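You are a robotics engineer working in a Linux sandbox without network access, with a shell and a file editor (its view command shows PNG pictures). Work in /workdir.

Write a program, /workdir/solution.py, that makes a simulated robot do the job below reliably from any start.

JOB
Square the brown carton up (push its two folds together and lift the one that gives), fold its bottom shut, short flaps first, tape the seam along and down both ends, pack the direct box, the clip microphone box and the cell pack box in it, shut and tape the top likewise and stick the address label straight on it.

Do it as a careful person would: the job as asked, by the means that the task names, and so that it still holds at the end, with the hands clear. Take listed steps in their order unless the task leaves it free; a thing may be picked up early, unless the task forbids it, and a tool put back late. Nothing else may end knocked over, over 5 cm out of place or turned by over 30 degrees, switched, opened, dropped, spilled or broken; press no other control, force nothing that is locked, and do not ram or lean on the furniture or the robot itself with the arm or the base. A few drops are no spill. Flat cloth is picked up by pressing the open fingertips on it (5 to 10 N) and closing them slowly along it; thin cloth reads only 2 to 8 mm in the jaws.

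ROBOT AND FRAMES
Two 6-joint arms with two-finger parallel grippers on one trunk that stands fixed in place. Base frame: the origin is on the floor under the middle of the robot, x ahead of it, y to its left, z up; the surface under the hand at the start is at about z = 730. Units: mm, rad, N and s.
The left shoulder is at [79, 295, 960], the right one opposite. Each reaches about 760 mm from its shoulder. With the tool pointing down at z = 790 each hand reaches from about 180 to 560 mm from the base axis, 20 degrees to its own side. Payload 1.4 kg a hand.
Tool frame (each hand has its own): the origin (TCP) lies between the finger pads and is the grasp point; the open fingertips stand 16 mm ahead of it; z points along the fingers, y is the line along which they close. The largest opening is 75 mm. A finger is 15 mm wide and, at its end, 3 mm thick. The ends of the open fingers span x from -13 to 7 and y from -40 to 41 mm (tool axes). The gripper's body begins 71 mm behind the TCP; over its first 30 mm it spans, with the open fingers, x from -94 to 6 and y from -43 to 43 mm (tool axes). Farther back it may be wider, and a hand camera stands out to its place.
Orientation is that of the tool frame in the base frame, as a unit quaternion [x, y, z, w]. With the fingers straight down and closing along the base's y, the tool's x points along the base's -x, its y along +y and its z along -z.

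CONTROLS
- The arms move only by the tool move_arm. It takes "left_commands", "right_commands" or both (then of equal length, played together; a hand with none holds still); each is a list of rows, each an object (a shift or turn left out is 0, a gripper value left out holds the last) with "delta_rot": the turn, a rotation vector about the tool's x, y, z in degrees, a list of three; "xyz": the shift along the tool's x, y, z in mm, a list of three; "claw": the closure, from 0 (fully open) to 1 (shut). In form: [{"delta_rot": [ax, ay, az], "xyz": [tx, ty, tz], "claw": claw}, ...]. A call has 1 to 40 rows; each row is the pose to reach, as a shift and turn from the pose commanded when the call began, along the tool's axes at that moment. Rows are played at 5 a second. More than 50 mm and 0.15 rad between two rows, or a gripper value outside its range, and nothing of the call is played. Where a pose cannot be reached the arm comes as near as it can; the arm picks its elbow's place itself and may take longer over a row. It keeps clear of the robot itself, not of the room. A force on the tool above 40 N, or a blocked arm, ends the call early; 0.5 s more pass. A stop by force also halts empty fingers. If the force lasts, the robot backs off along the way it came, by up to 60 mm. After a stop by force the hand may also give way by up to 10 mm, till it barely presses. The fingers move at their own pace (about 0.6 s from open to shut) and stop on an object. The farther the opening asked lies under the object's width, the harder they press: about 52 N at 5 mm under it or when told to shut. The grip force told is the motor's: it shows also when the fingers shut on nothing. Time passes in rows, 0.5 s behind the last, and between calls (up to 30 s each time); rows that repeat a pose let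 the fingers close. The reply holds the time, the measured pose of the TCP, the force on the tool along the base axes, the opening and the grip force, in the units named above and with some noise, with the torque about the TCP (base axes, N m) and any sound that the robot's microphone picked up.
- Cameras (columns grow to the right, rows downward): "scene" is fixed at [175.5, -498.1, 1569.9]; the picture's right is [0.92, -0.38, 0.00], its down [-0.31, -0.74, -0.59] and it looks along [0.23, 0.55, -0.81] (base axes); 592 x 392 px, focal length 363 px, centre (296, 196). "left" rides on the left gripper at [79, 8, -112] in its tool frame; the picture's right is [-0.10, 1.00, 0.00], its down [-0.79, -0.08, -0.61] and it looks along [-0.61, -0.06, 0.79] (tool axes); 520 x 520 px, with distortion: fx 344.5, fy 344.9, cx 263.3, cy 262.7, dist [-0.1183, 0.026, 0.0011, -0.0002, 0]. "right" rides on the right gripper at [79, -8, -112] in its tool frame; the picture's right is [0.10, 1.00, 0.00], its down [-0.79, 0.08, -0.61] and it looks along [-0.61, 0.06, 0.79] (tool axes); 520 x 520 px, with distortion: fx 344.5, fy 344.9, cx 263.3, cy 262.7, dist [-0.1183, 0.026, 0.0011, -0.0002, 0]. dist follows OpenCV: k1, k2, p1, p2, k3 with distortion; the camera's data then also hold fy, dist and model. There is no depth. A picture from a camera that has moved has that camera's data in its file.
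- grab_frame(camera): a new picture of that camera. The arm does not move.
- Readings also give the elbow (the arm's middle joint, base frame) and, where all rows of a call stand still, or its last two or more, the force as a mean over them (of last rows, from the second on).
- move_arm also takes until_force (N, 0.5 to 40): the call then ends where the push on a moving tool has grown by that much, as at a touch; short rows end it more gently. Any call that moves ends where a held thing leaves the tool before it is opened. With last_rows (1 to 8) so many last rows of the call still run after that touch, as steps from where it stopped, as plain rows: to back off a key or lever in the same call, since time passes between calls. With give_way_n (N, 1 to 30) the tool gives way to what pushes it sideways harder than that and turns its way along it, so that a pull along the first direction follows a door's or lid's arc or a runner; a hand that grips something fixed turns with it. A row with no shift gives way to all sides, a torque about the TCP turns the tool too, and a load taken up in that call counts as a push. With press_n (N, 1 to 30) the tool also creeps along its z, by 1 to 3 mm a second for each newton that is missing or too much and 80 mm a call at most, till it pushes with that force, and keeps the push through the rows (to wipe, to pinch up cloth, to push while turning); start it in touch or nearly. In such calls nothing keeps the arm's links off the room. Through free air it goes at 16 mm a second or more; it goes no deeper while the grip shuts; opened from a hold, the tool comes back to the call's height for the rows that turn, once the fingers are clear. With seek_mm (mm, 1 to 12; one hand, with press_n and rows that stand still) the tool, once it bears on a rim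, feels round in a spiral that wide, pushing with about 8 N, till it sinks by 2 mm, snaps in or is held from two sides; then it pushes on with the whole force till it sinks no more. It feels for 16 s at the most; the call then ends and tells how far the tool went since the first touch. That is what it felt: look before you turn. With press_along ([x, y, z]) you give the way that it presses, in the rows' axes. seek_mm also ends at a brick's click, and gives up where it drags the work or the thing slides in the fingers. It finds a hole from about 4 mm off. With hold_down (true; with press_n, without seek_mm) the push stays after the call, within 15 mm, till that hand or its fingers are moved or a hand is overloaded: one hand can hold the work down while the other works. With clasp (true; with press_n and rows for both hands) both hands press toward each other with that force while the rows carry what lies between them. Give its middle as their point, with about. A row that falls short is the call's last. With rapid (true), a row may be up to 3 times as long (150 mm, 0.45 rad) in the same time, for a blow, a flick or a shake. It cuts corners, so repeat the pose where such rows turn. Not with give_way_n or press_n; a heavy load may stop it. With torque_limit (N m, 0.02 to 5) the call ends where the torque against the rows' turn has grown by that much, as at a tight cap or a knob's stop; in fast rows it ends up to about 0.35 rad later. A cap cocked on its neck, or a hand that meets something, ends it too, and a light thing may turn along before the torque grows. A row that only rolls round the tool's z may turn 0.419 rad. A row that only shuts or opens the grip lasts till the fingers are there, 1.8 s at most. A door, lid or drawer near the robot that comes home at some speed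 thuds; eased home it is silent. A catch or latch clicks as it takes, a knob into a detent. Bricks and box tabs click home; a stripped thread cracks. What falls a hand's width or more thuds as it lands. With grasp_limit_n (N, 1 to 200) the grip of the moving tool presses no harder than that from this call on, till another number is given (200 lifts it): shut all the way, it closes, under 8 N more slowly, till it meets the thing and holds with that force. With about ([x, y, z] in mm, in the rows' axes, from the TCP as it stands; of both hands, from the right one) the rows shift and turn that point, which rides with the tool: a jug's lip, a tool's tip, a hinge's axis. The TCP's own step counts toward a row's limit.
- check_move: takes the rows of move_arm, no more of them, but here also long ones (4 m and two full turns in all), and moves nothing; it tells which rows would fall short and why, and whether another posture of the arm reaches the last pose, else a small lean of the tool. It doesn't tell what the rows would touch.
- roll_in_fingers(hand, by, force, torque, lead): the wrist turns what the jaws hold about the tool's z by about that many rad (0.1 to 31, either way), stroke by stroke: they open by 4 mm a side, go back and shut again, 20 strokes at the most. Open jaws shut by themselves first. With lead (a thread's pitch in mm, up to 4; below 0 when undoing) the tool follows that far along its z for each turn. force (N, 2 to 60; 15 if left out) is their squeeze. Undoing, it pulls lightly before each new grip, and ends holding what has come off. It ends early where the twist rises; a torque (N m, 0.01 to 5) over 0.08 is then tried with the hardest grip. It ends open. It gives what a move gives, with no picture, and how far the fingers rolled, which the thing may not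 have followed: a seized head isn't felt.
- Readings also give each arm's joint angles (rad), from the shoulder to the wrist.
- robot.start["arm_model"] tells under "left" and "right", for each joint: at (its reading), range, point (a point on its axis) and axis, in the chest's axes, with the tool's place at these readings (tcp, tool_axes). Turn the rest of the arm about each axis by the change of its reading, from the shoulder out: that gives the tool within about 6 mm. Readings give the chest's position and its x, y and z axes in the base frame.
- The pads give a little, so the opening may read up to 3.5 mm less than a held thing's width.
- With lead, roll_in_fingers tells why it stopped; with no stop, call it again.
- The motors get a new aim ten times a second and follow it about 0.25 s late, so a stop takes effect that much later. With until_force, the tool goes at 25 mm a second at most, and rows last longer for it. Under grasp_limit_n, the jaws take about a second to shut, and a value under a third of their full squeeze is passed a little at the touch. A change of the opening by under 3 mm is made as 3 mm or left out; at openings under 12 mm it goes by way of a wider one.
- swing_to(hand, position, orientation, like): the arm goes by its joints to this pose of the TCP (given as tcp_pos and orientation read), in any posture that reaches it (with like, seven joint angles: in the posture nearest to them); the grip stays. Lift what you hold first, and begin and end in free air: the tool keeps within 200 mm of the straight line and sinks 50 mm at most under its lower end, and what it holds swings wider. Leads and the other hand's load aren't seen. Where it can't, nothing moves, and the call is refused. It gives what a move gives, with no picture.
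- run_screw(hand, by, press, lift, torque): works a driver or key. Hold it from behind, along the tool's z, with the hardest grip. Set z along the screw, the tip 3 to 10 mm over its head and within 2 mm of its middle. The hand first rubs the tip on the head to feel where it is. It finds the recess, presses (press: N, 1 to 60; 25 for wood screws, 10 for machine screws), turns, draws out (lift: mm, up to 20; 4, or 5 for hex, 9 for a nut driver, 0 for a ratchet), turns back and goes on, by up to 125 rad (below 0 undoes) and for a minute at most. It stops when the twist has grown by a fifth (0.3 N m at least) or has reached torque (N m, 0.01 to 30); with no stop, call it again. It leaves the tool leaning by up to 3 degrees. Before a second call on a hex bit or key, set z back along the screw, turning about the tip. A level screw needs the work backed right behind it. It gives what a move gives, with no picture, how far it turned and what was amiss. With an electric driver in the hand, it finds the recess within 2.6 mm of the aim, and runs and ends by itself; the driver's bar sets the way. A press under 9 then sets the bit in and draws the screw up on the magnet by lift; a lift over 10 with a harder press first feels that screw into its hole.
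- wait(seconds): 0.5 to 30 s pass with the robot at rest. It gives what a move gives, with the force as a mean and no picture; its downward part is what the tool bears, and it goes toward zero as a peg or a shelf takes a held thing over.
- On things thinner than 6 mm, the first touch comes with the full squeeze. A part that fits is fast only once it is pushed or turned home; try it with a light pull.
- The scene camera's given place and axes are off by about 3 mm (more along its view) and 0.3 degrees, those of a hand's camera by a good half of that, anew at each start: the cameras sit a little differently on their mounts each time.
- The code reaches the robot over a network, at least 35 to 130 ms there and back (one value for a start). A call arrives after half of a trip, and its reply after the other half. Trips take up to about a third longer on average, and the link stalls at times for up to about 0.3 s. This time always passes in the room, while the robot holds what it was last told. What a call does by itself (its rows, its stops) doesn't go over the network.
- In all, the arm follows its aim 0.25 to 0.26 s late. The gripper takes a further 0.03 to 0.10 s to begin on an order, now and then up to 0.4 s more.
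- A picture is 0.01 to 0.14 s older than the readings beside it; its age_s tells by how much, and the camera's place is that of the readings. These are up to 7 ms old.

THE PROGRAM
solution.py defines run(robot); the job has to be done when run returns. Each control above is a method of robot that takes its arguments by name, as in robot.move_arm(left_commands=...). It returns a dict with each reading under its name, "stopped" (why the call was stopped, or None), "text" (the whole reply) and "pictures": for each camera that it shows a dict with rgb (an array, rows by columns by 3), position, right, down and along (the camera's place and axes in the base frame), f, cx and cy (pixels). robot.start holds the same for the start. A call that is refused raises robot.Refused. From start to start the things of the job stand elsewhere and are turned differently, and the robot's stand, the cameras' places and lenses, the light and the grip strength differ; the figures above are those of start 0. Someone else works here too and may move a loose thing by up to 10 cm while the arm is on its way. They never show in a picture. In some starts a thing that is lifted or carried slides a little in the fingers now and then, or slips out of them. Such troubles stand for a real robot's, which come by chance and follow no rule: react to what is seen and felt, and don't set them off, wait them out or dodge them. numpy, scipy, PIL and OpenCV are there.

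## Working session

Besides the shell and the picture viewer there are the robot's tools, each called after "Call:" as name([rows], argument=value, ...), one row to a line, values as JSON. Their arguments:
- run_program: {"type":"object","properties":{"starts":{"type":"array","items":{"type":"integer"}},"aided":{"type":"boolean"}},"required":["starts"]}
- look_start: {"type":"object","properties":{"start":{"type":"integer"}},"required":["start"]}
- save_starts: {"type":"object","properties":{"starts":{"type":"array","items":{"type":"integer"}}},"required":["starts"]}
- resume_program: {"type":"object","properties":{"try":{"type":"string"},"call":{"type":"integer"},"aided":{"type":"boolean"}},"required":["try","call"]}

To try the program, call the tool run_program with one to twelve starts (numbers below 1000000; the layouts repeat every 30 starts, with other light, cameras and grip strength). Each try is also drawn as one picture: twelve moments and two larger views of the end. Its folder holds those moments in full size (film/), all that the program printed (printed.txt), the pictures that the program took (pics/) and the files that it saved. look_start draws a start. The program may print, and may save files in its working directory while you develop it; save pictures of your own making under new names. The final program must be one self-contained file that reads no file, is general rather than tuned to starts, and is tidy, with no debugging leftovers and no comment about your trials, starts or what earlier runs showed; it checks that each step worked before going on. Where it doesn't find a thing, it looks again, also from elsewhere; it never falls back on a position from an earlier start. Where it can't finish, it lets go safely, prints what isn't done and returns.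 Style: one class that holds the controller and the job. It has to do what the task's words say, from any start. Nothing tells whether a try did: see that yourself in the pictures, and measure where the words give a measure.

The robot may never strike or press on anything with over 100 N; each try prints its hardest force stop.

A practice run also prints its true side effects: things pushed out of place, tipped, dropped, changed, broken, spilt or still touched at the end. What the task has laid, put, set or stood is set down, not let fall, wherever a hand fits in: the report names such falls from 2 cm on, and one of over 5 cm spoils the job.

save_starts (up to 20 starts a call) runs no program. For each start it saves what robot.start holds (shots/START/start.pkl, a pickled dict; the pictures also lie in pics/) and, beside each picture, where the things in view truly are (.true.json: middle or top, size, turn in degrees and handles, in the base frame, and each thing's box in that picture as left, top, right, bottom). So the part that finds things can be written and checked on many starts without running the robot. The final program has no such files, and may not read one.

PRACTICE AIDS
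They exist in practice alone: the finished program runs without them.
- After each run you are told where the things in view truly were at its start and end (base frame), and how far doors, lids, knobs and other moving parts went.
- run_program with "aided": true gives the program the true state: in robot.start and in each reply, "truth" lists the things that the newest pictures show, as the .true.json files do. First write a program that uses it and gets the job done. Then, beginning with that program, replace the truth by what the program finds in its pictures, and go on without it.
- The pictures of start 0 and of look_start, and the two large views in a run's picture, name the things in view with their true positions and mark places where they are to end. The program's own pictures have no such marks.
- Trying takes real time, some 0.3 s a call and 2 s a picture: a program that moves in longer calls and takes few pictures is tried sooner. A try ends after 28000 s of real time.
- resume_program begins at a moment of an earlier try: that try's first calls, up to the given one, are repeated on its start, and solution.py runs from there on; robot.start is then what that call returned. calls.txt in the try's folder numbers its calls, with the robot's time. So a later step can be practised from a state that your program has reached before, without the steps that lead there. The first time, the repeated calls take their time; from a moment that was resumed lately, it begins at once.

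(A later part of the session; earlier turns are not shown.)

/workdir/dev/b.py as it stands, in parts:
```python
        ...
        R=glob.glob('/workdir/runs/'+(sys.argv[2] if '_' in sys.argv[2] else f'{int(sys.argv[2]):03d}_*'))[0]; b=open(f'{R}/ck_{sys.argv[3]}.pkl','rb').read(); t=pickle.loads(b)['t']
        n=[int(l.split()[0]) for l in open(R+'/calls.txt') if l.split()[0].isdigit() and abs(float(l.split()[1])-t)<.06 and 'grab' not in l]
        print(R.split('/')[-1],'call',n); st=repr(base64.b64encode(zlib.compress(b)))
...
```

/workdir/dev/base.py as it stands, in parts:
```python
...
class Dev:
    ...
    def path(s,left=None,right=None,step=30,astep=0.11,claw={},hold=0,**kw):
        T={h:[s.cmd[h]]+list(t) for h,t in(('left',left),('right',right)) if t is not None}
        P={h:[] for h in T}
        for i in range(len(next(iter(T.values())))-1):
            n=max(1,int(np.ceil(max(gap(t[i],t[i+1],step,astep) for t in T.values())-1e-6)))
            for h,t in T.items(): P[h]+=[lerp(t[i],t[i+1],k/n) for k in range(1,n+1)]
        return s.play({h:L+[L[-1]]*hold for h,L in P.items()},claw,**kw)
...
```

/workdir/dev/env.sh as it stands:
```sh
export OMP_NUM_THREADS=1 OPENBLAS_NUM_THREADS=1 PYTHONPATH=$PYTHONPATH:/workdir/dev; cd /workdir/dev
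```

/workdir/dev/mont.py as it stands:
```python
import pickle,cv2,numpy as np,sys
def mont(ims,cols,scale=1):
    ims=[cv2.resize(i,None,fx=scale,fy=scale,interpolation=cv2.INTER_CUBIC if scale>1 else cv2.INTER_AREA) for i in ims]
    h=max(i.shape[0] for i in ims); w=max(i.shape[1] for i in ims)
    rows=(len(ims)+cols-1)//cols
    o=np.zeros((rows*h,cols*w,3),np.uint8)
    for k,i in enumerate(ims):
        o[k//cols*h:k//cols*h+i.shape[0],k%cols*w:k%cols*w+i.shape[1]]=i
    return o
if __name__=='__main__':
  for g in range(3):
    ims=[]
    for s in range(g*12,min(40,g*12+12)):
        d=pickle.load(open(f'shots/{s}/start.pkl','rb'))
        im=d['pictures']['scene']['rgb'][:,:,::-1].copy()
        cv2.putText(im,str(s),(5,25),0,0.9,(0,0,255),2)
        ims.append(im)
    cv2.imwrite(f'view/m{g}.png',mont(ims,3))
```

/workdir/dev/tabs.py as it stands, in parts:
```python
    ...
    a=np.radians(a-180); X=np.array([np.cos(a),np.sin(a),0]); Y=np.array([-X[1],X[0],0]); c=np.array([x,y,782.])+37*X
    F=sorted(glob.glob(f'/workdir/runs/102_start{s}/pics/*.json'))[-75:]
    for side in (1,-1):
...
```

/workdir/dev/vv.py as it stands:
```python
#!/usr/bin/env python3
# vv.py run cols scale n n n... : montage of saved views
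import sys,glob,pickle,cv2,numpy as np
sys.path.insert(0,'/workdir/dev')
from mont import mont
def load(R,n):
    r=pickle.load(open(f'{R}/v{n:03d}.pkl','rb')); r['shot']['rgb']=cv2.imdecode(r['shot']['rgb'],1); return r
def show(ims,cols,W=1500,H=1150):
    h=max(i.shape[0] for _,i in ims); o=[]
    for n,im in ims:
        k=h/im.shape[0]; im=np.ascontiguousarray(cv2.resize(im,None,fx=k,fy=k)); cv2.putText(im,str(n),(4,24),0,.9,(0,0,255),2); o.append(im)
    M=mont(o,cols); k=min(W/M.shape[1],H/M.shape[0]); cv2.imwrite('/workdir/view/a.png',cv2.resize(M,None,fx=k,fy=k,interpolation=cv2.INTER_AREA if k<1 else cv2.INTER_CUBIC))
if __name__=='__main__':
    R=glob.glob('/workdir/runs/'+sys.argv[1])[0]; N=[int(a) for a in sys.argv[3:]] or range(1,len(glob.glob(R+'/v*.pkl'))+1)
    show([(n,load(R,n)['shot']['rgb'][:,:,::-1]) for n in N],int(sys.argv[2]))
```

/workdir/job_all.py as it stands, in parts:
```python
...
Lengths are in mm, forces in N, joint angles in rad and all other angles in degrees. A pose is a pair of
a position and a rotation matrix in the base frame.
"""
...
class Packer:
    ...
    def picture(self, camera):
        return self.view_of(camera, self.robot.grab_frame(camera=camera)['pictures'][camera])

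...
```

```bash
. /workdir/dev/env.sh; cat > ends.py <<'EOF'
#!/usr/bin/env python3
# ends.py RUN...: end views, with the outline of the gun's handle at the start
from vv import *
ims=[]
for R in [r for a in sys.argv[1:] for r in sorted(glob.glob(f'/workdir/runs/{a}_start*'))]:
    F=sorted(glob.glob(R+'/film/*.png')); a,b=cv2.imread(F[0]),cv2.imread(F[-1])
    g=cv2.cvtColor(a,cv2.COLOR_BGR2HSV); m=((abs(g[...,0].astype(int)-107)<10)&(g[...,1]>110)).astype('u1')
    cv2.drawContours(b,[c for c in cv2.findContours(m,0,1)[0] if cv2.contourArea(c)>60],-1,(0,0,255),1)
    ims.append((R.split('start')[-1],b[20:400,110:640]))
show(ims,4,1600,1150)
EOF
python3 ends.py 104 105; cp ../view/a.png ../view/ends.png
cat > tabs2.py <<'EOF'
#!/usr/bin/env python3
# tabs2.py RUN...: the pictures of the program's tape checks (hand pictures taken alone, that face an end wall)
from vv import *
import json,os
ims=[]
for R in [r for a in sys.argv[1:] for r in sorted(glob.glob(f'/workdir/runs/{a}_start*' if '_' not in a else '/workdir/runs/'+a.replace('_','_start')))]:
    C=[l.split() for l in open(R+'/calls.txt')]; G=[i for i,c in enumerate(C) if c[3]=='grab_frame']
    P=[f for f in sorted(glob.glob(R+'/pics/*.json')) if not os.path.basename(f).startswith('000')]; best={}
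    for i,f in zip(G,P):
        if 'scene' in f or float(C[i][1])<350 or C[i-1][3]=='grab_frame' or (i+1<len(C) and C[i+1][3]=='grab_frame'): continue
        j=json.load(open(f)); p=np.array(j['position']); A=np.array([j['right'],j['down'],j['along']]).T; ray=A@np.array([0,-.36,1]); ray/=np.linalg.norm(ray); s=1 if 'left' in f else -1
        if s*ray[1]>-.55 or ray[2]>-.35: continue
        t=(-128+s*104-p[1])/ray[1]; h=p+t*ray
        if not(190<t<470 and abs(h[0]-430)<70 and (abs(h[2]-901)<35 or abs(h[2]-832)<33)): continue
        im=cv2.imread(f[:-4]+'png'); r=int(345*115/t); x,y=263,142
        im=cv2.copyMakeBorder(im,200,200,200,200,0)[200+y-r:200+y+r,200+x-r:200+x+r]
        up=A.T@np.array([0,0,1.]); ang=np.degrees(np.arctan2(up[0],-(up[1]+.36*up[2])))
        im=cv2.warpAffine(im,cv2.getRotationMatrix2D((r,r),ang,1),(2*r,2*r))
        best[('b' if h[2]>866 else 't')+('L' if s>0 else 'R')]=(os.path.basename(f)[:3],cv2.resize(np.clip(im*1.35,0,255).astype('u1'),(200,200)))
    for k in ('bR','bL','tR','tL'):
        n,im=best.get(k,('-',np.zeros((200,200,3),'u1'))); ims.append((f"{R.split('start')[-1]}{k} {n}",im))
show(ims,8,1600,1400)
EOF
python3 tabs2.py 104 105
```

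```text
(no output)
```

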